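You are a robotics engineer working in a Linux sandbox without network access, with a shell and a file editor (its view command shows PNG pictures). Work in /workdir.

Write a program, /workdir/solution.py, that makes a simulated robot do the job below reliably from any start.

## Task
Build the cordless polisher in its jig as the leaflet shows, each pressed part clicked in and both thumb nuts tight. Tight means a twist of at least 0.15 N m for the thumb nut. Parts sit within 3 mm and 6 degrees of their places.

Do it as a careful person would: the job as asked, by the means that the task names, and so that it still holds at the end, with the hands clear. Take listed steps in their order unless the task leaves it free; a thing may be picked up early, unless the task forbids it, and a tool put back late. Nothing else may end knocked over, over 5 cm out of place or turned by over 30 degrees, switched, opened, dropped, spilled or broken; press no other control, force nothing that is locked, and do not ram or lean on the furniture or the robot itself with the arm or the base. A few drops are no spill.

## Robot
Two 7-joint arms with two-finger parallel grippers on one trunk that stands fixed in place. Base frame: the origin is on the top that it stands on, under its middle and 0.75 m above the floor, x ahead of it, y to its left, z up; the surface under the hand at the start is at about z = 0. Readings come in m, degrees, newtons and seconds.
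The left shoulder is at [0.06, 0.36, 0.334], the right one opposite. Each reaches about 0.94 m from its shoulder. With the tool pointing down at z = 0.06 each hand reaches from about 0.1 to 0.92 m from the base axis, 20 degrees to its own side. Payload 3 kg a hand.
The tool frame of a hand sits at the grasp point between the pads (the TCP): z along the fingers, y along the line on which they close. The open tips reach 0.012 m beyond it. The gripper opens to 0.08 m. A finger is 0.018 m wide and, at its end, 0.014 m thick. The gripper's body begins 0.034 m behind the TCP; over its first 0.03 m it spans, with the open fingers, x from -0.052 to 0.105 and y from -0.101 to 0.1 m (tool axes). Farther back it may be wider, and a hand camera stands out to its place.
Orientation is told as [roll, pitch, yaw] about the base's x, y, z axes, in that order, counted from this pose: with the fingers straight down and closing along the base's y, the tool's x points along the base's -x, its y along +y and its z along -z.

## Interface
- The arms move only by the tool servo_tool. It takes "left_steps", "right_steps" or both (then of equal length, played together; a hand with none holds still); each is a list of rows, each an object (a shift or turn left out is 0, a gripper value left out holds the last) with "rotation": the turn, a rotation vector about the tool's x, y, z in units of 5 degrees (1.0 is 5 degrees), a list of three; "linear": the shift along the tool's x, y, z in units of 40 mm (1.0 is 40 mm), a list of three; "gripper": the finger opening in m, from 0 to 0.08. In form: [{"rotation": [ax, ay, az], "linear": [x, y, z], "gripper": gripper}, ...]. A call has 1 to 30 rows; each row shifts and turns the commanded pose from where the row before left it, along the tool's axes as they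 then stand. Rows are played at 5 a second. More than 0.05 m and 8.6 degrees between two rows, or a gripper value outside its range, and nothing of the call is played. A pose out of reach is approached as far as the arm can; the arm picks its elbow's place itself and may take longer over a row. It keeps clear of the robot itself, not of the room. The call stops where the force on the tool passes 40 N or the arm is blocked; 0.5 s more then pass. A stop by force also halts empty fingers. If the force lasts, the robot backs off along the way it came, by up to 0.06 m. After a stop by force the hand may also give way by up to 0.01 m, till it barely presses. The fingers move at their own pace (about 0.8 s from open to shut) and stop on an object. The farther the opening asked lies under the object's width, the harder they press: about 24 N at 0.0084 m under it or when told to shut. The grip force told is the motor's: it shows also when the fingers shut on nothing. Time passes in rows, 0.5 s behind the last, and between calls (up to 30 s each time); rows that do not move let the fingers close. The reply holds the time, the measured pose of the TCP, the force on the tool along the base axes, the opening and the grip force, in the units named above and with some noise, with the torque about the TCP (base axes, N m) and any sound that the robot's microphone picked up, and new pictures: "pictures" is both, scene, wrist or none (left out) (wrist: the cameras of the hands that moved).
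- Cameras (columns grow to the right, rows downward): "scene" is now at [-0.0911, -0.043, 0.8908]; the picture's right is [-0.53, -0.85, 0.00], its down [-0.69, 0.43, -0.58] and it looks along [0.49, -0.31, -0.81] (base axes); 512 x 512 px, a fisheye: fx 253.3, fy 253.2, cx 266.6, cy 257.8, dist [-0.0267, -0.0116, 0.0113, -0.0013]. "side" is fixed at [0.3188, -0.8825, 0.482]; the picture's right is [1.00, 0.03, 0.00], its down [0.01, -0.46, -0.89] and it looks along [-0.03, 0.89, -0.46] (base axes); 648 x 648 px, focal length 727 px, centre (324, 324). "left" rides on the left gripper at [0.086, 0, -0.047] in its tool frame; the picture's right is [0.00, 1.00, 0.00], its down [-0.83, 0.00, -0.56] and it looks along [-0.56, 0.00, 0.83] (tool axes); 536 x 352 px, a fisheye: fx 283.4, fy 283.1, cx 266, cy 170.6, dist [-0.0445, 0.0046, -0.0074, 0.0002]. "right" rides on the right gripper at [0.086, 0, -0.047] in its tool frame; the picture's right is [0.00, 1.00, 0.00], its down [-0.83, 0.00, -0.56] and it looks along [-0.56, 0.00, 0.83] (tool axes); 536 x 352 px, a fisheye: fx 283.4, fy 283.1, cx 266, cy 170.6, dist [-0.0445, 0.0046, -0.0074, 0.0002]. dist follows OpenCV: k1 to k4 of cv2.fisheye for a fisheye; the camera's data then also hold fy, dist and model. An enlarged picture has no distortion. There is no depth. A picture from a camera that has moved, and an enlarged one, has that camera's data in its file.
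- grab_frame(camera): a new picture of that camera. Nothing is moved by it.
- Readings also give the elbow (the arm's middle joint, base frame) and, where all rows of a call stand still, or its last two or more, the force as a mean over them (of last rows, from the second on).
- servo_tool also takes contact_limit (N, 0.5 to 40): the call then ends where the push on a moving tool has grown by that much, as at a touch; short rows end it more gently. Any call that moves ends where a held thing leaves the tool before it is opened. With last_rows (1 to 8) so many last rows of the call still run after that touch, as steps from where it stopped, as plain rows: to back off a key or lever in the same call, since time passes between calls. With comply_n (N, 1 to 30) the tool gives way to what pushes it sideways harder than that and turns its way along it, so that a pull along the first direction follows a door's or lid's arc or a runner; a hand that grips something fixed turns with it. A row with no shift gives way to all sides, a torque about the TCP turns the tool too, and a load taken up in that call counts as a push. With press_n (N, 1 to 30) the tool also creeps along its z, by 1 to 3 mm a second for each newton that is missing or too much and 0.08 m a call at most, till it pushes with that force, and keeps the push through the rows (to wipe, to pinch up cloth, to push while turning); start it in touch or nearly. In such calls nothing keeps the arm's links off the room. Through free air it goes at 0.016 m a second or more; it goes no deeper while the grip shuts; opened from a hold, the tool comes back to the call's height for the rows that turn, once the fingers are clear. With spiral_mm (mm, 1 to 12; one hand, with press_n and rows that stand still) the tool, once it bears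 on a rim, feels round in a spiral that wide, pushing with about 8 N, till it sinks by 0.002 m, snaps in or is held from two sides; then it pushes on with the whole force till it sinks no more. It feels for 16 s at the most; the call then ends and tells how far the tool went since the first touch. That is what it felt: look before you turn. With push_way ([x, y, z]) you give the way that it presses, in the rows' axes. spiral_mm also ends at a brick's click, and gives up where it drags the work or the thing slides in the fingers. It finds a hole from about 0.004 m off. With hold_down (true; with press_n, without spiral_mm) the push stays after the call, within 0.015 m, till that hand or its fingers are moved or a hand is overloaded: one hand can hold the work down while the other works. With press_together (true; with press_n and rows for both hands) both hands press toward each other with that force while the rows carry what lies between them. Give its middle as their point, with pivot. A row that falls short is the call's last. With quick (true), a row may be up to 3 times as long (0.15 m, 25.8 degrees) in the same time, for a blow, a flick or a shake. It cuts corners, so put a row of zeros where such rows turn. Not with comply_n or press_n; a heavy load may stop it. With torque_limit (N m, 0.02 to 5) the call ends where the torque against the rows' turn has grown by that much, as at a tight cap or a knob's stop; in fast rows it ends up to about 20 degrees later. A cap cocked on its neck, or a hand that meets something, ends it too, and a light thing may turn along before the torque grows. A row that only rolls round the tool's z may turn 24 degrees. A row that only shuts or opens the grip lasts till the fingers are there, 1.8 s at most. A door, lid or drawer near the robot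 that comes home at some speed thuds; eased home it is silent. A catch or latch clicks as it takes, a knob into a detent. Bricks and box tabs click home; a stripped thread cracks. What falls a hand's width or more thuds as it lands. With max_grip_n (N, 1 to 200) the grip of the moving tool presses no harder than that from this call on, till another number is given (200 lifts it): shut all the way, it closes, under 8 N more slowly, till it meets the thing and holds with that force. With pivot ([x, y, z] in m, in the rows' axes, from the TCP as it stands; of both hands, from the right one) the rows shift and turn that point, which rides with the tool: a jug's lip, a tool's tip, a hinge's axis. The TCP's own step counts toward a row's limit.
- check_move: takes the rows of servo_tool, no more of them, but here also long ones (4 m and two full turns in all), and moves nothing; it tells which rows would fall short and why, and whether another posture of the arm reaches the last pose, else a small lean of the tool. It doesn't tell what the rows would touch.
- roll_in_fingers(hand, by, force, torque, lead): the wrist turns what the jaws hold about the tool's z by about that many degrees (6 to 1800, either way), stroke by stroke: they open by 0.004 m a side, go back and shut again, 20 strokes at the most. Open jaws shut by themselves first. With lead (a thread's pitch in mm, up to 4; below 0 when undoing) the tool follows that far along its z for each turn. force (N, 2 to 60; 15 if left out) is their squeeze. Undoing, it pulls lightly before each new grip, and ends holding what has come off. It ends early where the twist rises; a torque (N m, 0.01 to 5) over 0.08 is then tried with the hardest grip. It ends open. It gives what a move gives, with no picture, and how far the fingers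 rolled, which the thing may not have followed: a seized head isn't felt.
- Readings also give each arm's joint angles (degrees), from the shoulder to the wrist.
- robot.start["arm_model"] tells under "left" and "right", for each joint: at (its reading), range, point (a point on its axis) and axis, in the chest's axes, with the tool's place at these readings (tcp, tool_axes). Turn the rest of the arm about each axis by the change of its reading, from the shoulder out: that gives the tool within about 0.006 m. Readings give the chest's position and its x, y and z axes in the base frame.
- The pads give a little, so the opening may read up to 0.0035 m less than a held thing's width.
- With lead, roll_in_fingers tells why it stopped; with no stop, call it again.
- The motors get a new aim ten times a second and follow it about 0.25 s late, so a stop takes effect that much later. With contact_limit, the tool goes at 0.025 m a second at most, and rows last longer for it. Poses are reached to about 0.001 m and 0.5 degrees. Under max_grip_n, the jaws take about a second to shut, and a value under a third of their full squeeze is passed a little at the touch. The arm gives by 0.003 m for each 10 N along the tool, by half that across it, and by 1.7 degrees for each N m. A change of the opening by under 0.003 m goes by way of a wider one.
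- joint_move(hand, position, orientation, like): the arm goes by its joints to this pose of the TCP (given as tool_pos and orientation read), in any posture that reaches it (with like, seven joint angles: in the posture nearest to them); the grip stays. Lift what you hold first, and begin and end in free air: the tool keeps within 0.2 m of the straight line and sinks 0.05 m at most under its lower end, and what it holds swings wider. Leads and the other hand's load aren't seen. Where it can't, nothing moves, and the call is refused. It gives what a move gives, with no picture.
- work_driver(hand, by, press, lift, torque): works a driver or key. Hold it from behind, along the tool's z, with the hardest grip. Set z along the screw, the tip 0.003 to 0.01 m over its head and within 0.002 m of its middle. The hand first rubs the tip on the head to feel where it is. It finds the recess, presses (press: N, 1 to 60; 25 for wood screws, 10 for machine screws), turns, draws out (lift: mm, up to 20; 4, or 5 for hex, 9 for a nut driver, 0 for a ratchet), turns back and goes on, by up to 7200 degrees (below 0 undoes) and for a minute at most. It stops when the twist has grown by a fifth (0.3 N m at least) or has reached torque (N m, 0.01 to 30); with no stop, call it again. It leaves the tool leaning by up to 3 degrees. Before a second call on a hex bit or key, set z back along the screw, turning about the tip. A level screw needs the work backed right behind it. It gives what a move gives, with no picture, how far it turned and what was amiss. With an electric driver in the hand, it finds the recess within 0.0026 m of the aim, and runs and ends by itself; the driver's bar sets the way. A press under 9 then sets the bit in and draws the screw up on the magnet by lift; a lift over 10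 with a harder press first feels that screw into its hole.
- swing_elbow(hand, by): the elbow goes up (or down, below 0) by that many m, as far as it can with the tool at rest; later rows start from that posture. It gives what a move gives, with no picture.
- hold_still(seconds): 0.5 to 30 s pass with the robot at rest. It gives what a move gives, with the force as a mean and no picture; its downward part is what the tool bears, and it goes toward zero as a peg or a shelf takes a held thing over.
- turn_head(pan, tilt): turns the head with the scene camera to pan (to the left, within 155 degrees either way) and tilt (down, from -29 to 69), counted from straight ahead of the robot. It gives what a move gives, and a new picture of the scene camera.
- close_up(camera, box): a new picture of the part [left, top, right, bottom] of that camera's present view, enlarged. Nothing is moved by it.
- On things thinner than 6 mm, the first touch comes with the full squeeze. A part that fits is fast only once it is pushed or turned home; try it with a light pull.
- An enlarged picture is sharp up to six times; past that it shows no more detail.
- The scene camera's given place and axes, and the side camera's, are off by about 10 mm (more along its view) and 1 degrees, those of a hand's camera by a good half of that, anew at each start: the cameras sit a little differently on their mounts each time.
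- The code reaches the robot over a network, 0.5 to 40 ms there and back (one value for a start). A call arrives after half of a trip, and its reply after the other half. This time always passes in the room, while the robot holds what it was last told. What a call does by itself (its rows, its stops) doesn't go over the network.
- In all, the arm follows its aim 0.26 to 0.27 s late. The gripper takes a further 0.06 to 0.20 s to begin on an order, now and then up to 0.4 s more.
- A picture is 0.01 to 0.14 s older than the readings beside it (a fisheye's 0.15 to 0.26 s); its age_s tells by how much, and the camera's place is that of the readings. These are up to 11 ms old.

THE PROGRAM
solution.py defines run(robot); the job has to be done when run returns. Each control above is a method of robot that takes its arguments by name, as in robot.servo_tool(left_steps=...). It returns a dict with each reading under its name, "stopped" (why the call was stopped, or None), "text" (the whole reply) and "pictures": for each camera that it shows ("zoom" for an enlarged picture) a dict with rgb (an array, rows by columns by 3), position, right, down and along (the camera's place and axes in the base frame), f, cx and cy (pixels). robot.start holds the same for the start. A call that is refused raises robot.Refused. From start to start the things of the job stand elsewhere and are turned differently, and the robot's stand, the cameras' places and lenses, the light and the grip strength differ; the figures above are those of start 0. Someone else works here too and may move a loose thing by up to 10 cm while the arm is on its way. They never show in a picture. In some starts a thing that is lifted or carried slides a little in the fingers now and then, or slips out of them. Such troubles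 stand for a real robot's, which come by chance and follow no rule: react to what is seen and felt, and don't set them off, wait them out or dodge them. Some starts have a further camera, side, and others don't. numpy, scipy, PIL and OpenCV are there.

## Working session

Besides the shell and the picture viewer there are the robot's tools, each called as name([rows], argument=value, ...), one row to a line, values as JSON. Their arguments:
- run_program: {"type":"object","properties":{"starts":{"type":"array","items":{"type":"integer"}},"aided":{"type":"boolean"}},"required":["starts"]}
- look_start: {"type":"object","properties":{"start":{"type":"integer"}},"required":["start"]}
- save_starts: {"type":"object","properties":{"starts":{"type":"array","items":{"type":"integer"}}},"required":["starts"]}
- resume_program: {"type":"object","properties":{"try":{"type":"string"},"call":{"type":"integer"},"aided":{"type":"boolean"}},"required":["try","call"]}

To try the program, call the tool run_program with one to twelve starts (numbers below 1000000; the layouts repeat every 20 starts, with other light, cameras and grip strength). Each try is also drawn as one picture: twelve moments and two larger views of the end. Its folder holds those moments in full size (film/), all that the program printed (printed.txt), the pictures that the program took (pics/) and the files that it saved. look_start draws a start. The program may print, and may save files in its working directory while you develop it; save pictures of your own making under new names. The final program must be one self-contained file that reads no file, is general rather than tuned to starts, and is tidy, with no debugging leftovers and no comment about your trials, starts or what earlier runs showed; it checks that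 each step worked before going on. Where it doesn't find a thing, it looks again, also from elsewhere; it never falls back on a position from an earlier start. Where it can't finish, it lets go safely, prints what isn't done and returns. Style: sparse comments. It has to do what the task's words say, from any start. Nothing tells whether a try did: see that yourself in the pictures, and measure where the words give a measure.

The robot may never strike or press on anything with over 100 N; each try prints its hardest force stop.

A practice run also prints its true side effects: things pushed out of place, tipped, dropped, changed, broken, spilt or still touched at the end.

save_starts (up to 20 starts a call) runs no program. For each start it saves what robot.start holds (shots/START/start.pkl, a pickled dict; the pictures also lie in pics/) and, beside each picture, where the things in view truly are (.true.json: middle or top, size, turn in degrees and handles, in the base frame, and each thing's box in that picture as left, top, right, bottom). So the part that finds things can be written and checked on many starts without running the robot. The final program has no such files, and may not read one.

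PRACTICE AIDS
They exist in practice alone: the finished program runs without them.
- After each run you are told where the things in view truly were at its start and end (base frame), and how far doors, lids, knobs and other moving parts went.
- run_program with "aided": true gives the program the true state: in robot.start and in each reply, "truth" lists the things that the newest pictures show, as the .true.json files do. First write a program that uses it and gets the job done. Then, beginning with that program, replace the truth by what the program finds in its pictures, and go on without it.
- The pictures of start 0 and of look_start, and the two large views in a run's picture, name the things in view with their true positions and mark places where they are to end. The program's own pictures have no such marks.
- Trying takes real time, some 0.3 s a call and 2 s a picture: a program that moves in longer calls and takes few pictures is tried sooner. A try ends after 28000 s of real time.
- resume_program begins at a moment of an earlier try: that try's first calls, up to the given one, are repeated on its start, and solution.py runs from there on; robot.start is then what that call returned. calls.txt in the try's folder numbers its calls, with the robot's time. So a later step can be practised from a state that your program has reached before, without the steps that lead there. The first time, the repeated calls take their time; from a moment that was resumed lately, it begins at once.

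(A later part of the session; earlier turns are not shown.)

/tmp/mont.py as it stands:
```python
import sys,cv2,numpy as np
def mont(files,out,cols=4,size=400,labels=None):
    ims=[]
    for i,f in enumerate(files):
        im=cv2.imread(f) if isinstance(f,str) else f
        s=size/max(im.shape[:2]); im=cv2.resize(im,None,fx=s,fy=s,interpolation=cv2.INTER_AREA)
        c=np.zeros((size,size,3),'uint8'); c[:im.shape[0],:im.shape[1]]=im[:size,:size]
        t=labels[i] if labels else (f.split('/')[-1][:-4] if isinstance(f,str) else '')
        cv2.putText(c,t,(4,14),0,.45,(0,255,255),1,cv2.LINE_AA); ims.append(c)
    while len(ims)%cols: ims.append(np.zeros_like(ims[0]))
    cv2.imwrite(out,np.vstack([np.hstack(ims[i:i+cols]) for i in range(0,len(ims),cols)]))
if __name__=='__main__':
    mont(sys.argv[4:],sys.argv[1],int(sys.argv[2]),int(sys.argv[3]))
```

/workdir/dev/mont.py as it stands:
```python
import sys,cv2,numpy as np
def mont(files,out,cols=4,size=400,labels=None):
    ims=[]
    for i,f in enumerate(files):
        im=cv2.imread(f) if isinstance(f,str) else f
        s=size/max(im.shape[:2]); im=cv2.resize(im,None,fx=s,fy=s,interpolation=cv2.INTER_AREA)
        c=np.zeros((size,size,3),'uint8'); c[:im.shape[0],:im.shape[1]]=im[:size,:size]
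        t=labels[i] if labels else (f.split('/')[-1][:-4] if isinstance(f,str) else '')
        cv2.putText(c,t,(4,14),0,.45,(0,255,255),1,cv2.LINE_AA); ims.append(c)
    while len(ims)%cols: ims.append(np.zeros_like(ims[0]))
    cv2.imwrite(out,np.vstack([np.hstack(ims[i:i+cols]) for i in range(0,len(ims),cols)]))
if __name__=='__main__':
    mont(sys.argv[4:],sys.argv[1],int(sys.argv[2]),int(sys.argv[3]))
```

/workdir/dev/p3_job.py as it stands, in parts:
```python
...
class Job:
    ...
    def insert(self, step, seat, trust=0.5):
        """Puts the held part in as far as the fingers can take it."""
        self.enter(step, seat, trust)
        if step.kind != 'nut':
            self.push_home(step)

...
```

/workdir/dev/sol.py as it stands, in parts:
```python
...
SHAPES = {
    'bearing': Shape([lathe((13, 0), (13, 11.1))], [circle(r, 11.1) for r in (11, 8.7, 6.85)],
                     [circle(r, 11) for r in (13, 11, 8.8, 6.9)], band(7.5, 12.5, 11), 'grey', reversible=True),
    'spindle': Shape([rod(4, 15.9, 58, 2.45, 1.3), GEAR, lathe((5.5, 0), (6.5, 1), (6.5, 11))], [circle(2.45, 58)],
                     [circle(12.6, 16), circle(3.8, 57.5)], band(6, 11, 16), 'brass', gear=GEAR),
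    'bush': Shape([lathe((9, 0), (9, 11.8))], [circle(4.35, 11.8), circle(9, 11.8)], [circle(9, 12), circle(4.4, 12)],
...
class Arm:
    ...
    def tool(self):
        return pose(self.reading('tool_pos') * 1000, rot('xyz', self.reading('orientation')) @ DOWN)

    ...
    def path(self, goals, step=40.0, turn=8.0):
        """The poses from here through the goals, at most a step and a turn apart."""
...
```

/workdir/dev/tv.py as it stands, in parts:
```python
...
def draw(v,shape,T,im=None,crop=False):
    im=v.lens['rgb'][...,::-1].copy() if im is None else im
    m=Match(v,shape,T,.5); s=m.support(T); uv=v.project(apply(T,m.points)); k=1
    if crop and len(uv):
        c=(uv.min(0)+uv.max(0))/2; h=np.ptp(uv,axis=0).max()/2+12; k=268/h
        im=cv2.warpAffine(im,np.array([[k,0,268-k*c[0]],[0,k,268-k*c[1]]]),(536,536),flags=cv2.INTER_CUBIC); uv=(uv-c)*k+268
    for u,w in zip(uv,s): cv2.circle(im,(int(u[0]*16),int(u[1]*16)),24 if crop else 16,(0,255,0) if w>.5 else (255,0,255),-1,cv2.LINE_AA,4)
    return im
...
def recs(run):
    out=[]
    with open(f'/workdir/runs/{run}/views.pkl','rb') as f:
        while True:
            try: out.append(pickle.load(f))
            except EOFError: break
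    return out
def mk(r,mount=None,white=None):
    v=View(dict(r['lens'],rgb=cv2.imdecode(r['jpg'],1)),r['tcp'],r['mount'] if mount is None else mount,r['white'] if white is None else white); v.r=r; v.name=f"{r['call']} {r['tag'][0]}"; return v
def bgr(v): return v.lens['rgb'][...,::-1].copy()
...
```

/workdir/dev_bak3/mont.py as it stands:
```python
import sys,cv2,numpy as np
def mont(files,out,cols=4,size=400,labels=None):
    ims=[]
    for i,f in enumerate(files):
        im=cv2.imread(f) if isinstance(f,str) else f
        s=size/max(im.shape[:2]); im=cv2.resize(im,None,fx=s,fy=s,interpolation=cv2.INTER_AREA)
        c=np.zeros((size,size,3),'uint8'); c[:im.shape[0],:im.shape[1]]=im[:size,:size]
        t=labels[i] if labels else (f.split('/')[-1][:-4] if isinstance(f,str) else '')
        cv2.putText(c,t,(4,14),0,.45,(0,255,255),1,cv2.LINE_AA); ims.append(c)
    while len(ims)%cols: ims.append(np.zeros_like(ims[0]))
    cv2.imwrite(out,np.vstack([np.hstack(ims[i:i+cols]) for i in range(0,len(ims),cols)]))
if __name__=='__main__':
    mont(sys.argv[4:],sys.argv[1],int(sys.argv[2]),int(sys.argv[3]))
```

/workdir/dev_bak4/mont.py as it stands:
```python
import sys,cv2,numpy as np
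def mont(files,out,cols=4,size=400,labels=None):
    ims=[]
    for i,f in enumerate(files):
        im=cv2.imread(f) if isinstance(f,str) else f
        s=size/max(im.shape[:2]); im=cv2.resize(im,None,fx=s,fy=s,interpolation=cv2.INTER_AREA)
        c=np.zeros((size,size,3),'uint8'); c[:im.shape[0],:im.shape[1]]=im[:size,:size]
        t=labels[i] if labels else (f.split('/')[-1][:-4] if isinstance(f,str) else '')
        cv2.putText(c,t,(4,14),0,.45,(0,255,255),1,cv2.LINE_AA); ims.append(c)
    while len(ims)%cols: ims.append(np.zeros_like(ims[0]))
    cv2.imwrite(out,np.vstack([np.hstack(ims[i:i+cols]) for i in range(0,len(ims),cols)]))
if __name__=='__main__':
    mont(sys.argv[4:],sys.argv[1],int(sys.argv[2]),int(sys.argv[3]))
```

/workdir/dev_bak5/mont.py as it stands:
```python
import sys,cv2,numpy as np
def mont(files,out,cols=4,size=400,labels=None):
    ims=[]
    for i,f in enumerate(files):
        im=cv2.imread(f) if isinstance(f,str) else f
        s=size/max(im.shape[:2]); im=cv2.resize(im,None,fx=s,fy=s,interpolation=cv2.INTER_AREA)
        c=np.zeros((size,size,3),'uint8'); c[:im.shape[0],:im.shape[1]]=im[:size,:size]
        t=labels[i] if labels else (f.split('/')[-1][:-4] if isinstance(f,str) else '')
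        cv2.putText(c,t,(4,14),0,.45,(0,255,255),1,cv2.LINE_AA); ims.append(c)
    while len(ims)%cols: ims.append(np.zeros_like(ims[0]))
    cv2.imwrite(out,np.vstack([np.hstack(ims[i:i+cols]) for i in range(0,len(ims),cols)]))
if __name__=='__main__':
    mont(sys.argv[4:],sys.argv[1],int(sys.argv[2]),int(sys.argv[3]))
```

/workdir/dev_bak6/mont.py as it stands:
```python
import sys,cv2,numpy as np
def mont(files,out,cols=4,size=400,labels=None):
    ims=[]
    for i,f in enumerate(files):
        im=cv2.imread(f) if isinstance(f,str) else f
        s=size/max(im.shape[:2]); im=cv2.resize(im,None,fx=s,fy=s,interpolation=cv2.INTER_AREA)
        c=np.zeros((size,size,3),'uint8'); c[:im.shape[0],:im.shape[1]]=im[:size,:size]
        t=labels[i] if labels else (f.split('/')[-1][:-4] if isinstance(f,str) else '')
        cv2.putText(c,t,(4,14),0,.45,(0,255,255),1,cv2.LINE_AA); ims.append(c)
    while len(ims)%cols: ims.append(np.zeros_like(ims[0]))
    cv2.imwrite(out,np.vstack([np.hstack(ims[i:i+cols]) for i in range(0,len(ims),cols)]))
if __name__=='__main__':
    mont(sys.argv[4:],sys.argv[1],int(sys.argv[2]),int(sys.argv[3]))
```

```bash
cd /workdir; for s in 4 10 11 6 5; do echo "#### $s"; grep -h "==\|plan\|righting\|TRUE \[\|TROUBLE\|RESULT\|hunt \[\|thud" runs/035_start$s/log.txt | grep -v "turned up" | sed 's/  */ /g; s/TRUE-off.*//' | cut -c1-120; done
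```

```text
#### 4
 80 plan [45. 0.] [307. 155. 24.2] False 40.0 tried 0 room 10.6
 115 plan [120. 0.] [232. 155. 52.2] False 22.0 tried 0 room 12.0
 143 plan [150. 0.] [227. 215. 21.2] False 32.0 tried 0 room 7.1
 175 plan [90. -8.] [227. 269. 26.33] False 42.0 tried 0 room 11.4
 185 TROUBLE the fingers did not close on the motor
 204 hunt [227. 280.] 55 1.1 [226.37 280.28 6.48] 90.12 tilt 0.9 
 232 plan [89.48 -8. ] [226.53 269.38 26.33] False 42.0 tried 0 room 11.5
 243 TROUBLE the fingers did not close on the motor
 244 TROUBLE visit the arm fell short
 260 hunt [227. 280.] 55 1.1 [226.33 280.31 6.35] 90.21 tilt 1.2 
 287 plan [ 89.76 -16. ] [226.54 269.41 27.21] False 42.0 tried 1 room 11.5
 355 == switch call 232
 359 plan [ 0. -25.] [307. 270. 25.36] True 29.9 tried 0 room 8.5
 376 righting [279. 271. 23.92] [220.86 40. ] left 65 drop 0 refused 38
 399 TRUE [274. 267. 18.] yaw 131.0 tilt 90
 421 hunt [292. 279.] 55 0.97 [290.5 280.69 18.38] -49.61 tilt 90.3 
 421 == INVERTED 308
 454 plan [ 40. -30.] [282.92 274.24 30.56] True 30.1 tried 0 room 7.2
 468 righting [279. 271. 23.52] [220.86 40. ] left 20 drop 0 refused 37
 487 TRUE [284. 275. 28.] yaw -49.0 tilt 0
 499 hunt [284. 275.] 55 0.99 [283.91 275.23 6.58] 131.14 tilt 0.0 
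 504 plan [131. 0.] [283.81 275.35 29.2 ] False 38.0 tried 0 room 12.0
 536 RESULT switch True setbacks 1
#### 10
 82 plan [45. 0.] [307. 155. 24.2] False 40.0 tried 0 room 10.6
 114 plan [120. 0.] [232. 155. 52.2] False 22.0 tried 0 room 12.0
 135 plan [150. 0.] [227. 215. 21.2] False 32.0 tried 0 room 7.1
 165 plan [90. -8.] [227. 269. 26.33] False 42.0 tried 0 room 11.4
 165 plan [ 90. -16.] [227. 269. 27.21] False 42.0 tried 1 room 11.4
 176 TROUBLE the arm fell short
 176 plan [ 90.06 -16. ] [226.56 269.03 27.21] False 42.0 tried 1 room 11.5
 203 hunt [226. 280.] 55 1.09 [225.88 280.11 6.13] 90.49 tilt 1.1 
 230 plan [90.44 -8. ] [226.14 269.05 26.33] False 42.0 tried 0 room 11.3
 242 TROUBLE the arm fell short
 257 hunt [225. 280.] 55 1.11 [224.56 280.12 6.13] 90.52 tilt 1.0 
 284 plan [ 90.4 -16. ] [224.8 269.1 27.21] False 42.0 tried 1 room 12.0
 297 TROUBLE the arm fell short
 297 plan [ 90.36 -16. ] [224.71 269.33 27.21] False 42.0 tried 1 room 12.0
 308 == switch call 219
 322 hunt [224. 281.] 55 0.31 [240.92 276.35 -1.49] 1.27 tilt 0.0 
 370 hunt [307. 270.] 20 0.24 [332.54 269.41 11.31] 91.20 tilt 0.0 
 420 hunt [271. 269.] 55 0.39 [224.06 262.19 1.04] 92.81 tilt 4.3 
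 420 TROUBLE the switch was not found
 451 TRUE [307. 270. 28.] yaw -90.0 tilt 0
 451 == GIVE UP INVERTING
 457 plan [90. 0.] [307. 270. 29.2] False 38.0 tried 0 room 12.0
 489 RESULT switch True setbacks 0
#### 11
 79 plan [45. 0.] [307. 155. 24.] False 40.0 tried 0 room 10.6
 115 plan [120. 0.] [232. 155. 52.] False 22.0 tried 0 room 12.0
 140 plan [150. 0.] [227. 215. 21.] False 32.0 tried 0 room 7.1
 172 plan [ 90. -16.] [227. 269. 27.01] False 42.0 tried 1 room 11.4
 185 TROUBLE the arm fell short
 185 plan [ 89.86 -16. ] [226.85 269.11 27.01] False 42.0 tried 1 room 11.3
 210 hunt [228. 281.] 55 1.13 [227.18 280.34 6.14] 90.18 tilt 0.5 
 236 plan [ 89.98 -16. ] [227.09 269.36 27.01] False 42.0 tried 1 room 11.7
 268 == speed control call 183
 272 plan [ 0. -25.] [307. 215. 22.16] True 31.9 tried 0 room 9.0
 290 righting [307. 201. 27.] [176.24 50. ] left 75 drop 0 refused 6
 310 TRUE [298. 203. 24.] yaw 86.0 tilt 90
 328 hunt [324. 200.] 55 0.89 [319.52 200.82 24.72] -94.19 tilt 90.4 
 328 == INVERTED 226
 355 plan [ -5. -25.] [308.55 201.62 27.64] True 32.2 tried 0 room 10.8
 370 righting [307. 201. 22.97] [216.24 45. ] left 21 drop -0 refused 0
 391 TRUE [304. 199. 28.] yaw -54.0 tilt 0
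 403 hunt [304. 199.] 55 0.9 [303.26 198.53 5.95] 126.01 tilt 0.0 
 409 plan [125.98 0. ] [303.25 198.57 30. ] False 50.0 tried 0 room 12.0
 441 RESULT speed True setbacks 1
#### 6
 80 plan [45. 0.] [307. 155. 24.1] False 40.0 tried 0 room 10.6
 114 plan [120. 0.] [232. 155. 52.1] False 22.0 tried 0 room 12.0
 140 plan [150. 0.] [227. 215. 21.1] False 32.0 tried 0 room 7.1
 170 == motor call 115
 170 plan [180. 0.] [227. 285.05 19.9 ] True 67.5 tried 4 room 5.0
 191 righting [251. 201. 22.53] [201.2 40. ] left 40 drop 0 refused 75
 212 TRUE [260. 203. 17.] yaw -69.0 tilt 0
 235 hunt [261. 198.] 55 1.07 [261.56 199.34 5.62] 111.44 tilt 0.2 
 235 plan [ 20. -10.] [260.03 203.77 20.98] True 68.0 tried 0 room 12.0
 278 righting [223. 229. 22.56] [264.53 35. ] left 45 drop 0 refused 33
 299 TRUE [222. 226. 20.] yaw 174.0 tilt 68
 324 hunt [218. 239.] 55 0.52 [221.59 221.36 11.04] 172.64 tilt 14.2 
 375 hunt [222. 224.] 20 0.55 [221.78 225.68 7.11] 174.38 tilt 3.2 
 440 hunt [218. 228.] 20 0.54 [214.67 225.27 8.58] -1.45 tilt 3.2 
 488 hunt [171. 270.] 55 0.6 [215.88 226.05 5.94] -6.33 tilt 4.9 
 542 hunt [217. 226.] 20 0.49 [213.63 212.36 17.14] 4.44 tilt 70.8 
 542 TROUBLE the motor was not found
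 573 TRUE [222. 226. 20.] yaw 174.0 tilt 68
 573 RESULT motor None setbacks 7
#### 5
 80 plan [45. 0.] [307. 155. 24.4] False 40.0 tried 0 room 10.6
 117 plan [120. 0.] [232. 155. 52.4] False 22.0 tried 0 room 12.0
 179 TROUBLE the hand slid off while feeling for the hole
 179 plan [120. 0.] [231.66 155.08 52.4 ] False 22.0 tried 0 room 12.0
 210 hunt [232. 155.] 55 0.58 [217.84 178.8 16.18] -10.68 tilt 82.4 
 255 hunt [233. 154.] 20 0.63 [217.68 179.05 10.85] -149.88 tilt 89.1 
 312 hunt [272. 171.] 55 0.66 [217.98 179.38 20.11] 141.29 tilt 95.8 
 359 hunt [232. 154.] 20 0.62 [218.82 176.73 12.15] -102.60 tilt 81.6 
 409 hunt [172. 171.] 55 0.73 [218.22 179.55 17.71] -92.88 tilt 86.9 
 432 plan [120. -20.] [236.28 147.38 28.71] True 22.5 tried 0 room 0.9
 441 righting [307. 159. 46.13] [234.55 55. ] left 12 drop 0 refused 0
 480 hunt [308. 161.] 55 0.78 [313.03 168.66 22.95] -154.33 tilt 103.0 
 506 TROUBLE no way was found to take the geared spindle
 531 hunt [313. 169.] 55 0.56 [344.46 203.6 9.5 ] 149.79 tilt 62.0 
 560 hunt [341. 207.] 20 0.49 [348.4 203.21 5.67] 154.56 tilt 64.5 
 602 hunt [227. 214.] 20 0.17 [244.11 197.03 5.12] 8.85 tilt 49.3 
 626 hunt [272. 170.] 55 0.37 [270.88 131.02 19.58] -136.82 tilt 81.8 
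 626 TROUBLE the spindle bush was not found
 648 plan [150. 0.] [227. 215. 21.4] False 32.0 tried 0 room 7.1
 657 TROUBLE the fingers did not close on the spindle bush
 673 hunt [227. 215.] 55 0.35 [233.55 263.85 23.42] -0.74 tilt 12.1 
 701 hunt [266. 147.] 20 0.96 [266.37 147.14 6.54] 0.00 tilt 0.0 
 706 plan [120. 0.] [266.26 147.17 21.4 ] False 32.0 tried 0 room 3.1
 734 plan [ 90. -16.] [227. 269. 27.41] False 42.0 tried 1 room 11.4
 747 TROUBLE the arm fell short
 747 plan [ 89.91 -16. ] [226.99 269.02 27.41] False 42.0 tried 1 room 11.3
 763 hunt [228. 280.] 55 0.86 [227.27 279.94 6.8 ] 89.98 tilt 0.0 
 774 plan [89.51 -8. ] [227.1 269.23 26.53] False 42.0 tried 0 room 11.5
 784 TROUBLE the fingers did not close on the motor
 786 TROUBLE visit the arm fell short
 805 hunt [227. 280.] 55 1.11 [226.49 280.18 6.81] 88.40 tilt 2.3 
 830 plan [ 88.25 -16. ] [225.64 269.22 27.41] False 42.0 tried 1 room 9.2
 843 TROUBLE the arm fell short
 843 plan [ 88.12 -16. ] [225.42 269.39 27.41] False 42.0 tried 1 room 9.2
 855 == speed control call 409
 855 RESULT speed False setbacks 0
```

```bash
cd /workdir; awk '$1>=165 && $1<=300' runs/035_start4/log.txt | cut -c1-230 | grep -v cand | head -40; echo; awk '$1>=160 && $1<=204' runs/035_start10/log.txt | cut -c1-230 | grep -v cand| head -20; echo; for s in 49 51 52 53; do grep -A7 "== motor" runs/033_start$s/log.txt | grep "plan\|grip\|SHORT\|settle"; done; echo;  awk '$1>=100 && $1<=200' runs/035_start5/log.txt | cut -c1-200 | grep -v cand
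```

```text
 170    *** heard: snap call 112
 170    seat -0.6 [ 0.3 -0.5  2.3]
 173    SHORT [-1.91  1.26  3.5 ] [ 61.9  11.1   2.5 139.6  -0.8  29.3 -24.4] ['t: 173.4']
 173    placed 0.83 [ 0.16 -0.86] 0.00 app 1.00 TRUE-off [ 0.09 -0.94 -0.2 ] yaw -158.0 tilt 0
 175    housing 0.77 [271.76 -29.57   6.  ] 89.84
 175    plan [90. -8.] [227.   269.    26.33] False 42.0 tried 0 room 11.4
 178    inspect [(0.87, '[226.99 280.3    6.  ] 89.83', 'TRUE-off [-0.  -0.3  0.1] yaw -90.0 tilt 0')] [0.86 0.54]
 183    settle 2 [-0.41  0.5  -0.27]
 185    grip [-0.16  1.9  15.17] gap 0.0 21.8
 185 TROUBLE the fingers did not close on the motor
 204      tumbled search
 204    hunt [227. 280.] 55 1.1 [226.37 280.28   6.48] 90.12 tilt 0.9 TRUE-off [-0.53 -0.22 -0.41] yaw -90.0 tilt 0
 232    SHORT [-4.01  1.77  1.4 ] [ 56.7   7.2   4.6 149.3  -2.1  23.8 -26.4] ['t: 231.5']
 232    housing 0.71 [271.68 -29.97   6.  ] 89.86
 232    plan [89.48 -8.  ] [226.53 269.38  26.33] False 42.0 tried 0 room 11.5
 234    inspect [(0.87, '[226.26 280.97   6.  ] 89.74', 'TRUE-off [-0.28 -0.97  0.1 ] yaw -90.0 tilt 0')] [0.86 0.52]
 240    settle 4 [ 0.01 -0.03 -0.47]
 243    grip [ 0.09  0.13 17.37] gap 0.0 19.9
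 243 TROUBLE the fingers did not close on the motor
 244    SHORT [ 12.46  51.42 -78.15] [ 68.8  40.4   6.1 108.6  -4.2  23.6 -13. ] ['t: 244.2']
 244 TROUBLE visit the arm fell short
 260      tumbled search
 260    hunt [227. 280.] 55 1.1 [226.33 280.31   6.35] 90.21 tilt 1.2 TRUE-off [-0.53 -0.34 -0.23] yaw -90.0 tilt 0
 287    housing 0.75 [271.55 -29.57   6.  ] 89.81
 287    plan [ 89.76 -16.  ] [226.54 269.41  27.21] False 42.0 tried 1 room 11.5
 290    inspect [(0.88, '[226.26 280.86   6.  ] 89.88', 'TRUE-off [-0.27 -0.86  0.1 ] yaw -90.0 tilt 0')] [0.88 0.5 ]
 296    settle 2 [-0.38 -0.1   0.09]
 299    grip [ 0.56 -3.66  1.59] gap 27.1 28.1
 299    carry [5, 5, 5, 5, 5, 14, 14, 14, 17, 17, 17, 17, 17, 17, 23, 41, 53, 53, 15] x [227. 212. 272.] 0.32

 160    seat -0.5 [-0.6 -0.4  3.2]
 163    placed 0.83 [-0.5   0.37] 0.00 app 1.00 TRUE-off [-0.44  0.48 -0.2 ] yaw -151.0 tilt 0
 165    housing 0.66 [271.69 -30.4    6.  ] 90.15
 165    plan [90. -8.] [227.   269.    26.33] False 42.0 tried 0 room 11.4
 165    plan [ 90. -16.] [227.   269.    27.21] False 42.0 tried 1 room 11.4
 168    inspect [(0.9, '[226.55 280.03   6.  ] 90.06', 'TRUE-off [ 0.45 -0.03  0.1 ] yaw -90.0 tilt 0')] [0.89 0.57]
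 171    settle 0 [ 0.38 -0.23 -1.41]
 173    grip [0.14 0.07 0.29] gap 26.9 34.3
 173    carry [6, 6, 6, 6, 6, 15, 15, 15, 18, 18, 18, 18, 18, 18, 18, 42, 54, 54, 16] x [227. 211. 271.] 0.33
 176    SHORT [-55.02 247.53 -10.4 ] [ 69.4  39.7   6.3 114.4   0.7  10.3 -16.7] ['t: 176.2']
 176 TROUBLE the arm fell short
 176    plan [ 90.06 -16.  ] [226.56 269.03  27.21] False 42.0 tried 1 room 11.5
 176    carry [6, 6, 12, 12, 12] x [216. 231. 227.] 0.84
 179    settle 1 [-0.2  -0.03 -0.06]
 181    set down [-0.46 -0.11 -0.26] [ 0.5 -1.5  0.3]
 203      tumbled search
 203    hunt [226. 280.] 55 1.09 [225.88 280.11   6.13] 90.49 tilt 1.1 TRUE-off [-0.02 -0.02 -0.07] yaw -90.0 tilt 0

 250    plan 90.3 -8 0 42.0 tried 0 room 11.3
 258    settle 2 [0.4  0.04 0.93]
 261    grip [-0.31  0.13  3.37] gap 26.8 34.4
 234    plan 90.5 -8 0 42.0 tried 0 room 11.3
 240    settle 0 [-0.09 -0.02 -0.77]
 243    grip [-0.05  0.12  0.97] gap 26.8 42.8
 253    plan 90.1 -8 0 42.0 tried 0 room 11.4
 260    settle 2 [-0.21 -0.62 -0.46]
 263    grip [-0.21 -0.36 -0.13] gap 27.2 38.6
 260    plan 90.1 -8 0 42.0 tried 0 room 11.4
 260    plan 90.1 -16 0 42.0 tried 1 room 11.6
 267    settle 1 [ 0.56  0.3  -0.48]
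 270    grip [-0.72  0.04 -0.21] gap 26.8 42.8

 101    settle 2 [-0.   0.  -0.4]
 103    entry -0.4 4 True [ 0.5  0.  -0.6]
 104    entry -0.9 8 False [-1.1  0.2  2.8]
 105    seat 4.1 [-1.7 -0.3  4.2]
 109    settle 0 [ 0.1  -0.79 -0.1 ]
 112    tamp bearing 8 -0.1 [ 0.4 -0.2  0.6]
 117    housing 0.76 [271.79 -29.93   6.2 ] 89.92
 117    plan [120.   0.] [232.  155.   52.4] False 22.0 tried 0 room 12.0
 119    inspect [(0.88, '[231.66 155.08   6.2 ] 0.00', 'TRUE-off [ 0.34 -0.08 -0.2 ] yaw -90.0 tilt 0')] [0.87 0.47]
 123    settle 3 [-0.35 -0.05  0.5 ]
 126    grip [-0.36 -1.48  0.5 ] gap 7.4 26.6
 126    carry [20, 23, 23, 26, 28, 28, 28] x [231. 256. 272.] 1.00
 130    hold 0.51 [-8.19 -0.25  6.35] TRUE-off [ -0.52  11.18 -16.69] yaw -127.0 tilt 27
 130    hold alt 0.59 [-15.5   -0.36  11.08] 6.3
 131    SHORT [-0.08 -0.36  4.56] [ 58.3  18.2   5.3 139.8  -4.4  21.8 -22.1] ['t: 131.4']
 131    settle 0 [ 0.07  0.11 -4.57]
 133    entry 5.9 4 True [-0.5 -0.2  1.3]
 134    entry 6.1 8 True [-1.1 -0.8  1.1]
 151    SPIRAL [ 0.4 -2.  -4.1]
 151    MISSED
 154    housing 0.73 [271.83 -29.37   6.2 ] 89.92
 154    carry [26, 26, 28, 28, 28] x [271. 272. 272.] 0.93
 157    hold 0.52 [ 1.64 -0.13  0.9 ] TRUE-off [ 0.17  9.99 -9.36] yaw -125.0 tilt 32
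 157    hold alt 0.56 [-17.84  -0.19   8.03] 13.1
 160    settle 1 [-0.27 -0.22 -0.16]
 161    entry 4.1 4 True [-0.2 -1.   1.1]
 162    entry 4.4 8 True [ 0.5 -0.5  0.8]
 179    SPIRAL [ 2.4 -8.8 -6. ]
 179 TROUBLE the hand slid off while feeling for the hole
 179    plan [120.   0.] [231.66 155.08  52.4 ] False 22.0 tried 0 room 12.0
 179    carry [26, 26, 26, 26, 23, 20, 20] x [275. 249. 231.] 1.00
 187    settle 5 [-0.57  0.06 -0.66]
 189    set down [-0.14 -0.52  1.56] [ 0.2  0.1 -0.3]
```

```bash
cd /workdir; for f in runs/0{28,29,30,31,33}_*/log.txt; do echo -n "${f:5:12} "; sed -n '/== motor/,/== switch/p' $f | grep "plan\|grip\|SHORT\|TROUBLE\|carry" | sed 's/^ *[0-9]* *//; s/False.*//; s/ 0 42.0 tried.*//; s/carry \[.*\] x/carry/; s/gap.*//; s/\[.t:.*//; s/  */ /g' | tr '\n' '|' | cut -c1-200; echo; done; diff <(sed -n '/def plan/,/def approach/p' dev_bak4/p3_job.py) <(sed -n '/def plan/,/def approach/p' dev/p3_job.py) | head -60
```

```text
028_start15/ plan 90.2 -8|grip [-0.08 0.15 -0.05] |carry [47, 47, 47, 47, 56, 56, 56, 56, 104, 104, 104, 104, 101, 98]|

028_start19/ plan 90.1 -8|grip [ 0.66 0.59 -0.13] |carry [47, 47, 47, 47, 56, 56, 56, 56, 104, 104, 104, 104, 101, 98]|

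028_start27/ plan 90.1 -16|grip [ 0.21 0.88 -0.21] |carry [51, 51, 51, 69, 69, 69, 69, 66, 108, 111, 111, 111, 105, 99]|

028_start28/ plan 90.4 -8|SHORT [0.51 0.75 3.97] [ 71.1 31.6 3.9 110.4 -0.2 30.6 -15.8] |grip [ 0.57 -0.41 -0.13] |carry [46, 46, 46, 52, 55, 55, 55, 55, 103, 103, 103, 103, 100, 97]|

028_start29/ plan 90.3 -8|grip [-0.61 0.89 -0.13] |carry [46, 46, 46, 46, 55, 55, 55, 55, 103, 103, 103, 103, 100, 97]|

028_start30/ plan 90.2 -8|grip [0.26 0.12 0.27] |carry [47, 47, 47, 47, 56, 56, 56, 56, 104, 104, 104, 104, 101, 98]|

028_start31/ plan 90.1 -16|SHORT [-4.53 3.07 -0.51] [ 63.9 31.4 11.2 115.6 -2.8 18.4 -14.8] |grip [-0.09 0.9 -0.21] |carry [51, 51, 51, 51, 69, 69, 69, 66, 108, 111, 111, 111, 105, 99]|

028_start32/ plan 90.1 -8|grip [-0.39 0.58 0.37] |carry [47, 47, 47, 47, 56, 56, 56, 56, 104, 104, 104, 104, 101, 98]|

028_start33/ plan 90.2 -8|grip [-0.05 -0.46 0.87] |carry [47, 47, 47, 47, 56, 56, 56, 56, 104, 104, 104, 104, 101, 98]|

028_start34/ plan 90.1 -8|grip [-0.04 0.17 -0.53] |carry [46, 46, 46, 49, 55, 55, 55, 55, 103, 103, 103, 103, 100, 97]|

028_start35/ plan 90.4 -8|grip [0.02 0.67 0.27] |carry [47, 47, 47, 47, 56, 56, 56, 56, 104, 104, 104, 104, 101, 98]|

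028_start36/ plan 90.2 -8|grip [ 0.43 -0.11 -1.43] |carry [45, 45, 45, 54, 57, 57, 57, 54, 102, 102, 102, 102, 99, 96]|

029_start1/l 
029_start2/l 
029_start3/l 
029_start4/l 
029_start5/l 
029_start6/l 
030_start27/ plan 90.3 -8|grip [ 1.57 -0.57 0.77] |carry [47, 47, 47, 53, 56, 56, 56, 56, 104, 104, 104, 104, 101, 98]|

030_start37/ plan 90.0 -8|grip [0.72 0.01 0.07] |carry [46, 46, 46, 46, 55, 55, 55, 55, 103, 103, 103, 103, 100, 97]|

030_start38/ plan 90.4 -8|grip [ 1.27 -0.24 1.07] |carry [48, 48, 48, 54, 57, 57, 57, 57, 105, 105, 105, 105, 102, 99]|

030_start39/ plan 90.3 -8|grip [ 0.25 0.34 -0.13] |carry [46, 46, 46, 46, 55, 55, 55, 55, 103, 103, 103, 103, 100, 97]|

030_start40/ plan 90.2 -8|grip [-0.07 0.34 0.37] |carry [47, 47, 47, 47, 56, 56, 56, 56, 104, 104, 104, 104, 101, 98]|

030_start41/ 
030_start42/ plan 90.1 -8|SHORT [-1.93 0.21 7.97] [ 70.1 39. 5. 109.2 -2.1 24.1 -14.2] |grip [ 0.67 -0.19 -0.43] |carry [46, 46, 46, 52, 55, 55, 55, 55, 103, 103, 103, 103, 100, 97]|

030_start43/ plan 90.4 -16|grip [-0.45 -0.44 -0.21] |carry [51, 51, 51, 51, 69, 69, 69, 63, 108, 111, 111, 111, 105, 99]|

030_start44/ plan 90.1 -8|grip [ 0.04 0.87 -1.53] |carry [45, 45, 45, 45, 57, 57, 57, 54, 102, 102, 102, 102, 99, 96]|TROUBLE stopped in row 8 (right hand): the held thing left the tool; the commanded pose is now 

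030_start45/ plan 90.3 -8|grip [-1.4 -0.14 0.17] |carry [47, 47, 47, 47, 56, 56, 56, 56, 104, 104, 104, 104, 101, 98]|

030_start47/ plan 90.3 -8|grip [-0.59 -0.05 0.87] |carry [47, 47, 47, 47, 56, 56, 56, 56, 104, 104, 104, 104, 101, 98]|

030_start48/ plan 90.4 -8|grip [ 0.24 -0.39 -0.43] |carry [46, 46, 46, 46, 55, 55, 55, 55, 103, 103, 103, 103, 100, 97]|

031_start37/ 
033_start49/ plan 90.3 -8|grip [-0.31 0.13 3.37] |carry [226. 232. 272.] 0.55|TROUBLE stopped in row 9 (right hand): the held thing left the tool; the commanded pose is now the measured one|plan 89.5 -8|grip [ 0.3

033_start50/ plan 90.1 -8|grip [-0.83 -0.06 2.07] |carry [226. 233. 272.] 0.58|

033_start51/ plan 90.5 -8|grip [-0.05 0.12 0.97] |carry [227. 232. 272.] 0.58|

033_start52/ plan 90.1 -8|grip [-0.21 -0.36 -0.13] |carry [227. 231. 272.] 0.58|

033_start53/ plan 90.1 -8|plan 90.1 -16|grip [-0.72 0.04 -0.21] |carry [226. 233. 273.] 0.52|

033_start54/ plan 90.1 -8|grip [-0.74 3.41 14.87] |TROUBLE the fingers did not close on the motor|SHORT [-16.91 -6.12 -42.35] [ 65. 36.4 9.9 109.3 -8.3 27.1 -10.3] |TROUBLE visit the arm fell short|plan 90.0 -8|SH

033_start55/ plan 90.4 -8|grip [ 0.75 -1.93 0.87] |carry [228. 232. 272.] 0.61|

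033_start56/ plan 90.1 -8|grip [ 0.1 -0.2 -0.03] |carry [227. 232. 272.] 0.58|

033_start57/ plan 90.2 -8|grip [-0.95 -0.62 -0.73] |carry [226. 231. 271.] 0.58|

033_start58/ plan 90.2 -8|plan 90.2 -16|grip [-0.03 -0.25 -0.51] |carry [227. 231. 271.] 0.50|

033_start59/ plan 90.3 -8|grip [-0.22 0.02 18.67] |TROUBLE the fingers did not close on the motor|plan 89.9 -8|grip [-0.26 0.33 -0.43] |carry [226. 232. 272.] 0.59|

033_start60/ plan 90.4 -8|grip [ 0.44 -0.76 0.17] |carry [227. 232. 272.] 0.58|

2c2
<         """The best grasp that is free and in reach, as (yaw, lean, lift, opening), or None."""
---
>         """The best grasp that is free and in reach, as (hand's pose, opening, whether the hold is a poor one), or None."""
4,17c4,10
<         points = points[np.hypot(*(points - T[:3, 3])[:, :2].T) < 125]
<         shape = SHAPES[step.kind]
<         yaws = heading(T) + self.placing_turn(step) + np.arange(0, 360, shape.period) if shape.period else np.arange(0, 360, 15)
<         lifts = [0] + [lift for lift in (2, 4, 6) if step.tip + lift < min(step.height, shape.face[0, 2]) - 2.4]
<         for yaw, lean, lift, spare in product(yaws, step.leans, lifts, (14, 8)):
<             tool = self.grasp(step, T, yaw, lean, lift)
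<             cant = abs(tool[:3, 1] @ T[:3, 2])
<             opening = step.width + spare + 12 * cant
<             room = clearance(tool, opening, points)
<             twist = arm.side * arm.unwound(yaw) - arm.bearing(T[:3, 3])
<             outreach = apply(tool, [[105, 0, -40], [0, 101, -40], [0, -101, -40]])[:, 0].max() - self.housing[0, 3]
<             if room > 0.8 and -105 < twist < 195:
<                 cost = max(0, 7 - room) + abs(lean) / 4 + abs(twist - 50) / 50 + (14 - spare) / 3 + max(0, outreach - 110) / 20
<                 options.append((cost + 25 * cant + (lift and 10 + lift), yaw, lean, lift, opening))
---
>         grasps = self.tumbled_grasps if tumbled(step.kind, T) else self.upright_grasps
>         for (cost, tool, width, poor), spare in product(grasps(step, T), (14, 8)):
>             twist = arm.twist(tool)
>             room = room_for(tool, width + spare, around(tool, points)) if -105 < twist < 195 else 0
>             if room > 0.8:
>                 cost += max(0, 7 - room) + abs(twist - 50) / 50 + (14 - spare) / 3 + max(0, self.outreach(tool) - MAT_EDGE) / 20
>                 options.append((cost + self.whim(), tool, width + spare, poor))
19,23c12,15
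<         for _, yaw, lean, lift, opening in sorted(options):
<             tool = self.grasp(step, T, yaw, lean, lift)
<             way = self.way_to(moved(tool, HOVER * UP)) + [tool]
<             if (yaw, lean) not in tried and arm.reaches(way):
<                 log('   plan', round(arm.unwound(yaw), 1), lean, lift, round(opening, 1), 'tried', len(tried), 'room %.1f' % clearance(tool, opening, points))  #DEV
---
>         for _, tool, opening, poor in sorted(options, key=lambda option: option[0]):
>             way, stance = self.way_to(moved(tool, HOVER * UP)) + [tool], tuple(np.round(arm.angles(tool) / [14, 4, 90]))
>             if stance not in tried and arm.reaches(way):
>                 log('   plan', arm.angles(tool)[:2], tool[:3, 3], poor, round(opening, 1), 'tried', len(tried), 'room %.1f' % room_for(tool, opening, points))  #DEV
25,27c17,19
<                     return yaw, lean, lift, opening
<                 barely = barely or (yaw, lean, lift, opening)
<             tried.add((yaw, lean))
---
>                     return tool, opening, poor
>                 barely = barely or (tool, opening, poor)
>             tried.add(stance)
```

```bash
cd /workdir; ls runs/035_start10/film runs/033_start50/film; python dev/mont.py /tmp/m.png 2 700 runs/035_start10/film/0[45]*.png runs/033_start51/film/0[23]*.png
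```

```text
runs/033_start50/film:
00_0s.png
01_34s.png
02_97s.png
03_153s.png
04_214s.png
05_302s.png
06_461s.png
07_632s.png
08_820s.png
09_958s.png
10_1130s.png
11_1293s.png

runs/035_start10/film:
00_0s.png
01_19s.png
02_41s.png
03_68s.png
04_92s.png
05_110s.png
06_139s.png
07_165s.png
08_230s.png
09_300s.png
10_400s.png
11_491s.png
```

View /tmp/m.png

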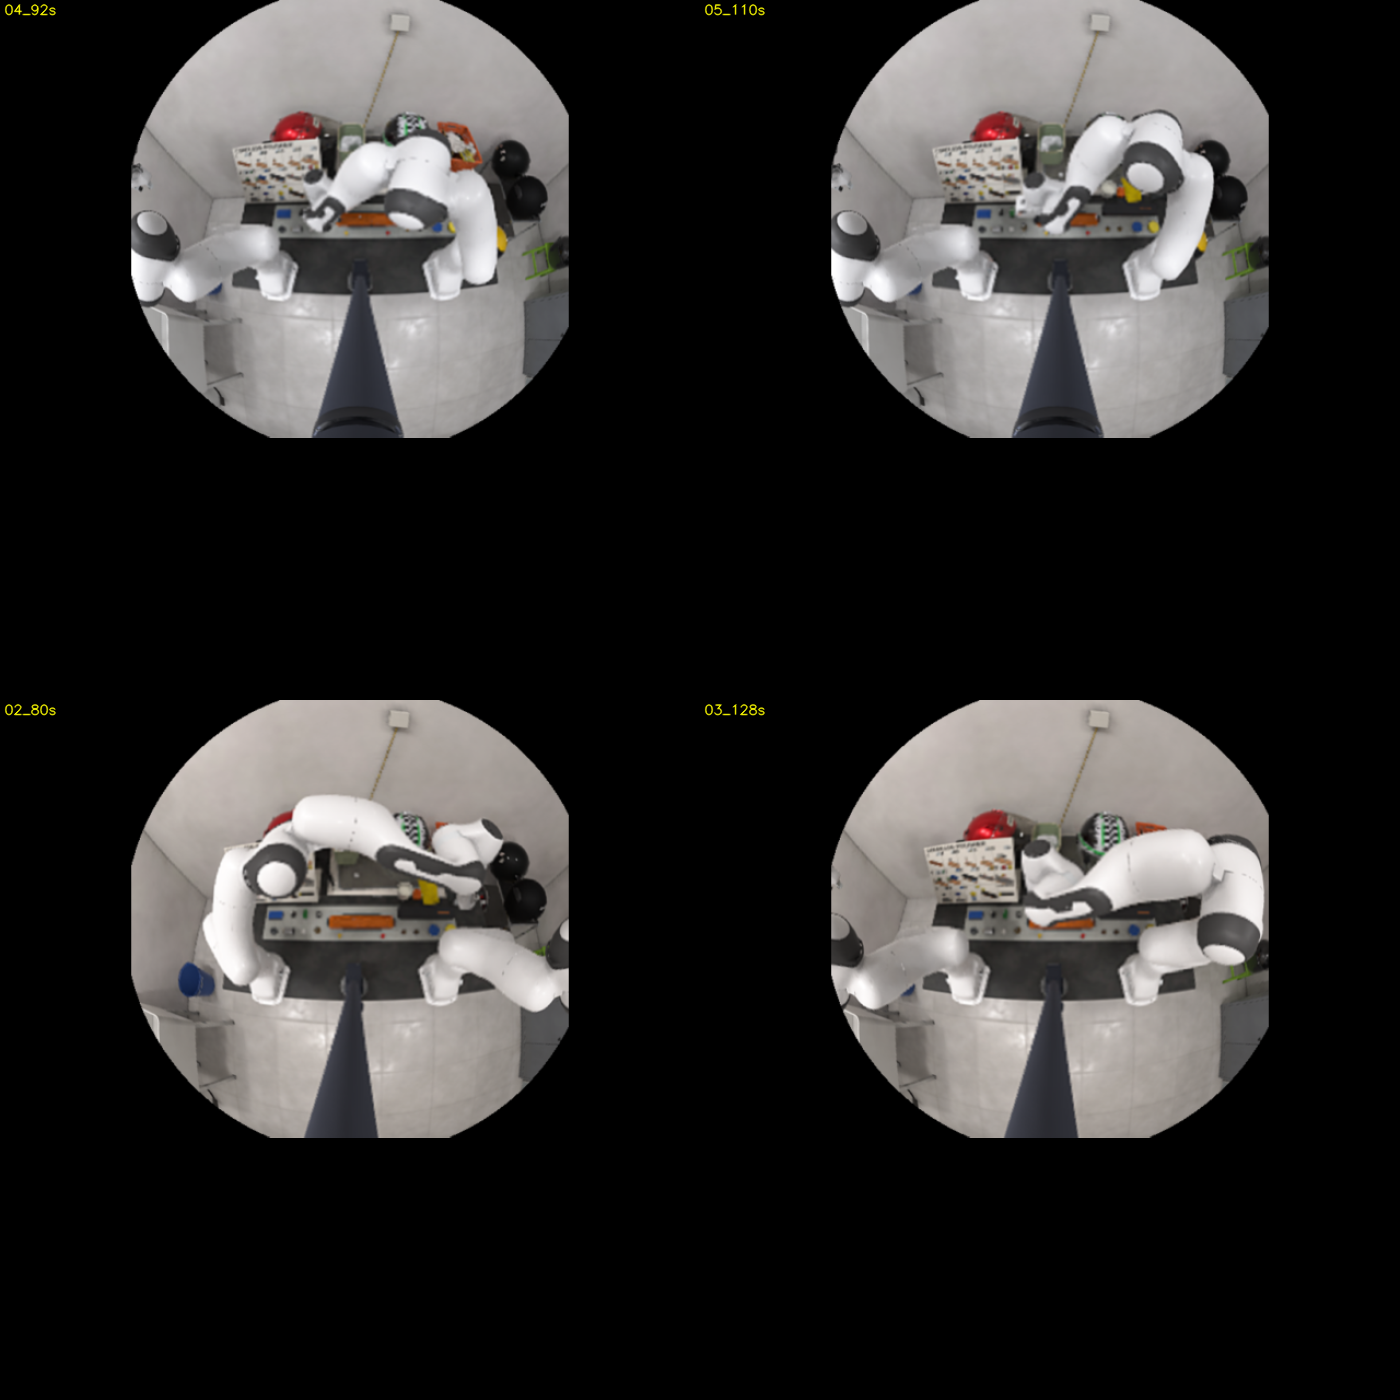

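```bash
cd /workdir; grep -h -A8 "== geared\|plan \[120.   0.\] \[232" runs/0{28,30,33,35}_*/log.txt | grep -c hold;  for f in runs/0{28,30,33}_*/log.txt; do sed -n '/== geared/,/== spindle b/p' $f | grep "hold\|TROUBLE\|MISSED" | sed 's/^ *[0-9]* *//; s/  */ /g' | tr '\n' '|' | cut -c1-150; echo; done | grep . ; cat > /tmp/v.py <<'E'
import sys; sys.path.insert(0,'/workdir/dev')
from tv import *
ims=[]
for run in ('035_start5','035_start4','033_start51'):
    for r in recs(run):
        if r['tag'][0]=='hold' and r['tag'][1]=='spindle':
            v=mk(r); ims.append(draw(v,SHAPES['spindle'],v.tool@r['tag'][2]))
R=[r for r in recs('035_start5') if r['tag'][0]=='hunt'][:3]+[r for r in recs('035_start5') if r['tag'][0]=='hunt'][15:17]
ims+=[bgr(mk(r)) for r in R]
mont(ims,'/tmp/m.png',3,500)
E
python /tmp/v.py
```

```text
65
hold 0.8 [-0.74 -0.05 -0.17] TRUE-off [-0.11 -0.36 -0.71] yaw -119.0 tilt 0|
hold 0.6 [-0.7 0.12 0.47] TRUE-off [ 0.11 0.23 -0.7 ] yaw -119.0 tilt 0|hold alt 0.71 [-1.32 -0.01 5.47] 4.4|
hold 0.61 [-0.1 -0.12 -0.08] TRUE-off [-0.16 0.12 0.31] yaw -119.0 tilt 1|hold alt 0.63 [-0.28 -0.29 -0.94] 2.8|
hold 0.66 [-0.43 0.32 0.09] TRUE-off [-0.56 -0.24 0.2 ] yaw -120.0 tilt 0|hold alt 0.86 [7.28 0.32 0.02] 19.5|
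hold 0.68 [-2.96 0.32 2.13] TRUE-off [-0.43 0.51 -0.4 ] yaw -120.0 tilt 0|hold alt 0.68 [-2.99 0.32 2.15] 0.1|
hold 0.57 [ 0. -0.03 -0.15] TRUE-off [ 0.23 -1.16 0.2 ] yaw -120.0 tilt 0|hold alt 0.74 [-2.6 -0.29 5.4 ] 3.1|
hold 0.66 [-3.35 0.81 1.82] TRUE-off [ 0. -0.78 0. ] yaw -121.0 tilt 0|hold alt 0.67 [-3.34 0.8 1.74] 0.2|
hold 0.66 [-0.59 0.1 0.07] TRUE-off [-0.05 -0.61 0.1 ] yaw -119.0 tilt 0|hold alt 0.65 [-8.82 0.75 4.98] 0.8|
hold 0.67 [-0.56 0.32 0.08] TRUE-off [-0.69 0.2 0.1 ] yaw -120.0 tilt 0|hold alt 0.76 [6.37 0.42 0.2 ] 18.8|
hold 0.74 [-0.35 0.08 -0.44] TRUE-off [-0.52 0.57 1. ] yaw -121.0 tilt 0|
hold 0.59 [-0.19 0.15 -0.4 ] TRUE-off [ 0.54 -0.22 -0.3 ] yaw -120.0 tilt 0|hold alt 0.74 [ 6.51 0.14 -0.45] 16.3|
hold 0.74 [-0.33 0.22 -0.54] TRUE-off [-0.5 -0. -0.2] yaw -119.0 tilt 0|
hold 0.65 [ 0.27 -0.23 -0.57] TRUE-off [-0.04 -0.29 -0.1 ] yaw -120.0 tilt 0|hold alt 0.65 [-0.28 -0.37 -1.31] 3.0|
hold 0.68 [-0.91 -0.15 0.38] TRUE-off [ 0.5 0.01 -0. ] yaw -120.0 tilt 0|hold alt 0.71 [-3.01 0. 4.24] 0.4|
hold 0.63 [-0.2 0.36 -0.17] TRUE-off [ 0.12 -0.23 -0.8 ] yaw -119.0 tilt 0|hold alt 0.72 [-1.88 0.45 4.94] 1.7|
hold 0.65 [-0.76 -0.01 0.29] TRUE-off [-0.1 0.41 0.4 ] yaw -120.0 tilt 0|hold alt 0.76 [-1.49 -0.21 5.42] 4.4|
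hold 0.77 [-0.05 0.07 -0.3 ] TRUE-off [-0.3 -0.04 0.4 ] yaw -120.0 tilt 0|
hold 0.74 [-1.45 0.18 0.48] TRUE-off [-0.49 -0.44 -0.31] yaw -120.0 tilt 0|
hold 0.64 [-0.34 -0.09 0.06] TRUE-off [ 0.45 -1.04 0. ] yaw -120.0 tilt 0|hold alt 0.72 [-7.97 0.64 5.16] 0.3|
hold 0.8 [ 0.08 0.08 -0.52] TRUE-off [-0.23 -0.64 0.2 ] yaw -120.0 tilt 0|
hold 0.74 [-1.41 0.04 0.16] TRUE-off [ 0.3 0.32 -0. ] yaw -120.0 tilt 0|
hold 0.69 [-1.73 -0.14 0.77] TRUE-off [-0.56 0.6 0.31] yaw -120.0 tilt 1|hold alt 0.71 [-2.15 -0.11 5.17] 2.7|
hold 0.77 [-0.33 0.21 -0.15] TRUE-off [-0.4 0.29 -0.6 ] yaw -120.0 tilt 0|
hold 0.77 [-0.33 0.15 -0.07] TRUE-off [-0.54 -0.63 0.1 ] yaw -120.0 tilt 0|
hold 0.73 [-0.41 0.24 -0.14] |
hold 0.7 [-0.31 0.21 -0.37] |hold alt 0.87 [5.25 0.27 0.25] 15.3|
hold 0.75 [-0.13 0.52 -0.67] |
hold 0.63 [-0.24 0.13 0.1 ] |hold alt 0.85 [6.12 0.27 0.93] 19.9|
hold 0.58 [-0.62 0.28 -0.4 ] |hold alt 0.59 [-6.54 -0.42 3.05] 1.6|
hold 0.7 [ 0.31 -0.02 -0.77] |hold alt 0.79 [-2.34 -0.05 -0.16] 1.5|
hold 0.74 [-0.18 -0.1 -0.27] |
hold 0.63 [-0.08 0.23 -0.4 ] |hold alt 0.64 [-2.63 -0.06 4.28] 0.5|
hold 0.69 [-0.37 -0.09 -0.52] |hold alt 0.8 [-3.69 -0.21 4.52] 0.5|
hold 0.65 [-0.08 0.23 -0.53] |hold alt 0.75 [-2.32 0.15 4.47] 1.9|
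hold 0.76 [-0.33 0.01 -0.66] |
hold 0.55 [-0.86 0.13 0.48] |hold alt 0.71 [-7.91 0.91 5.24] 0.4|
```

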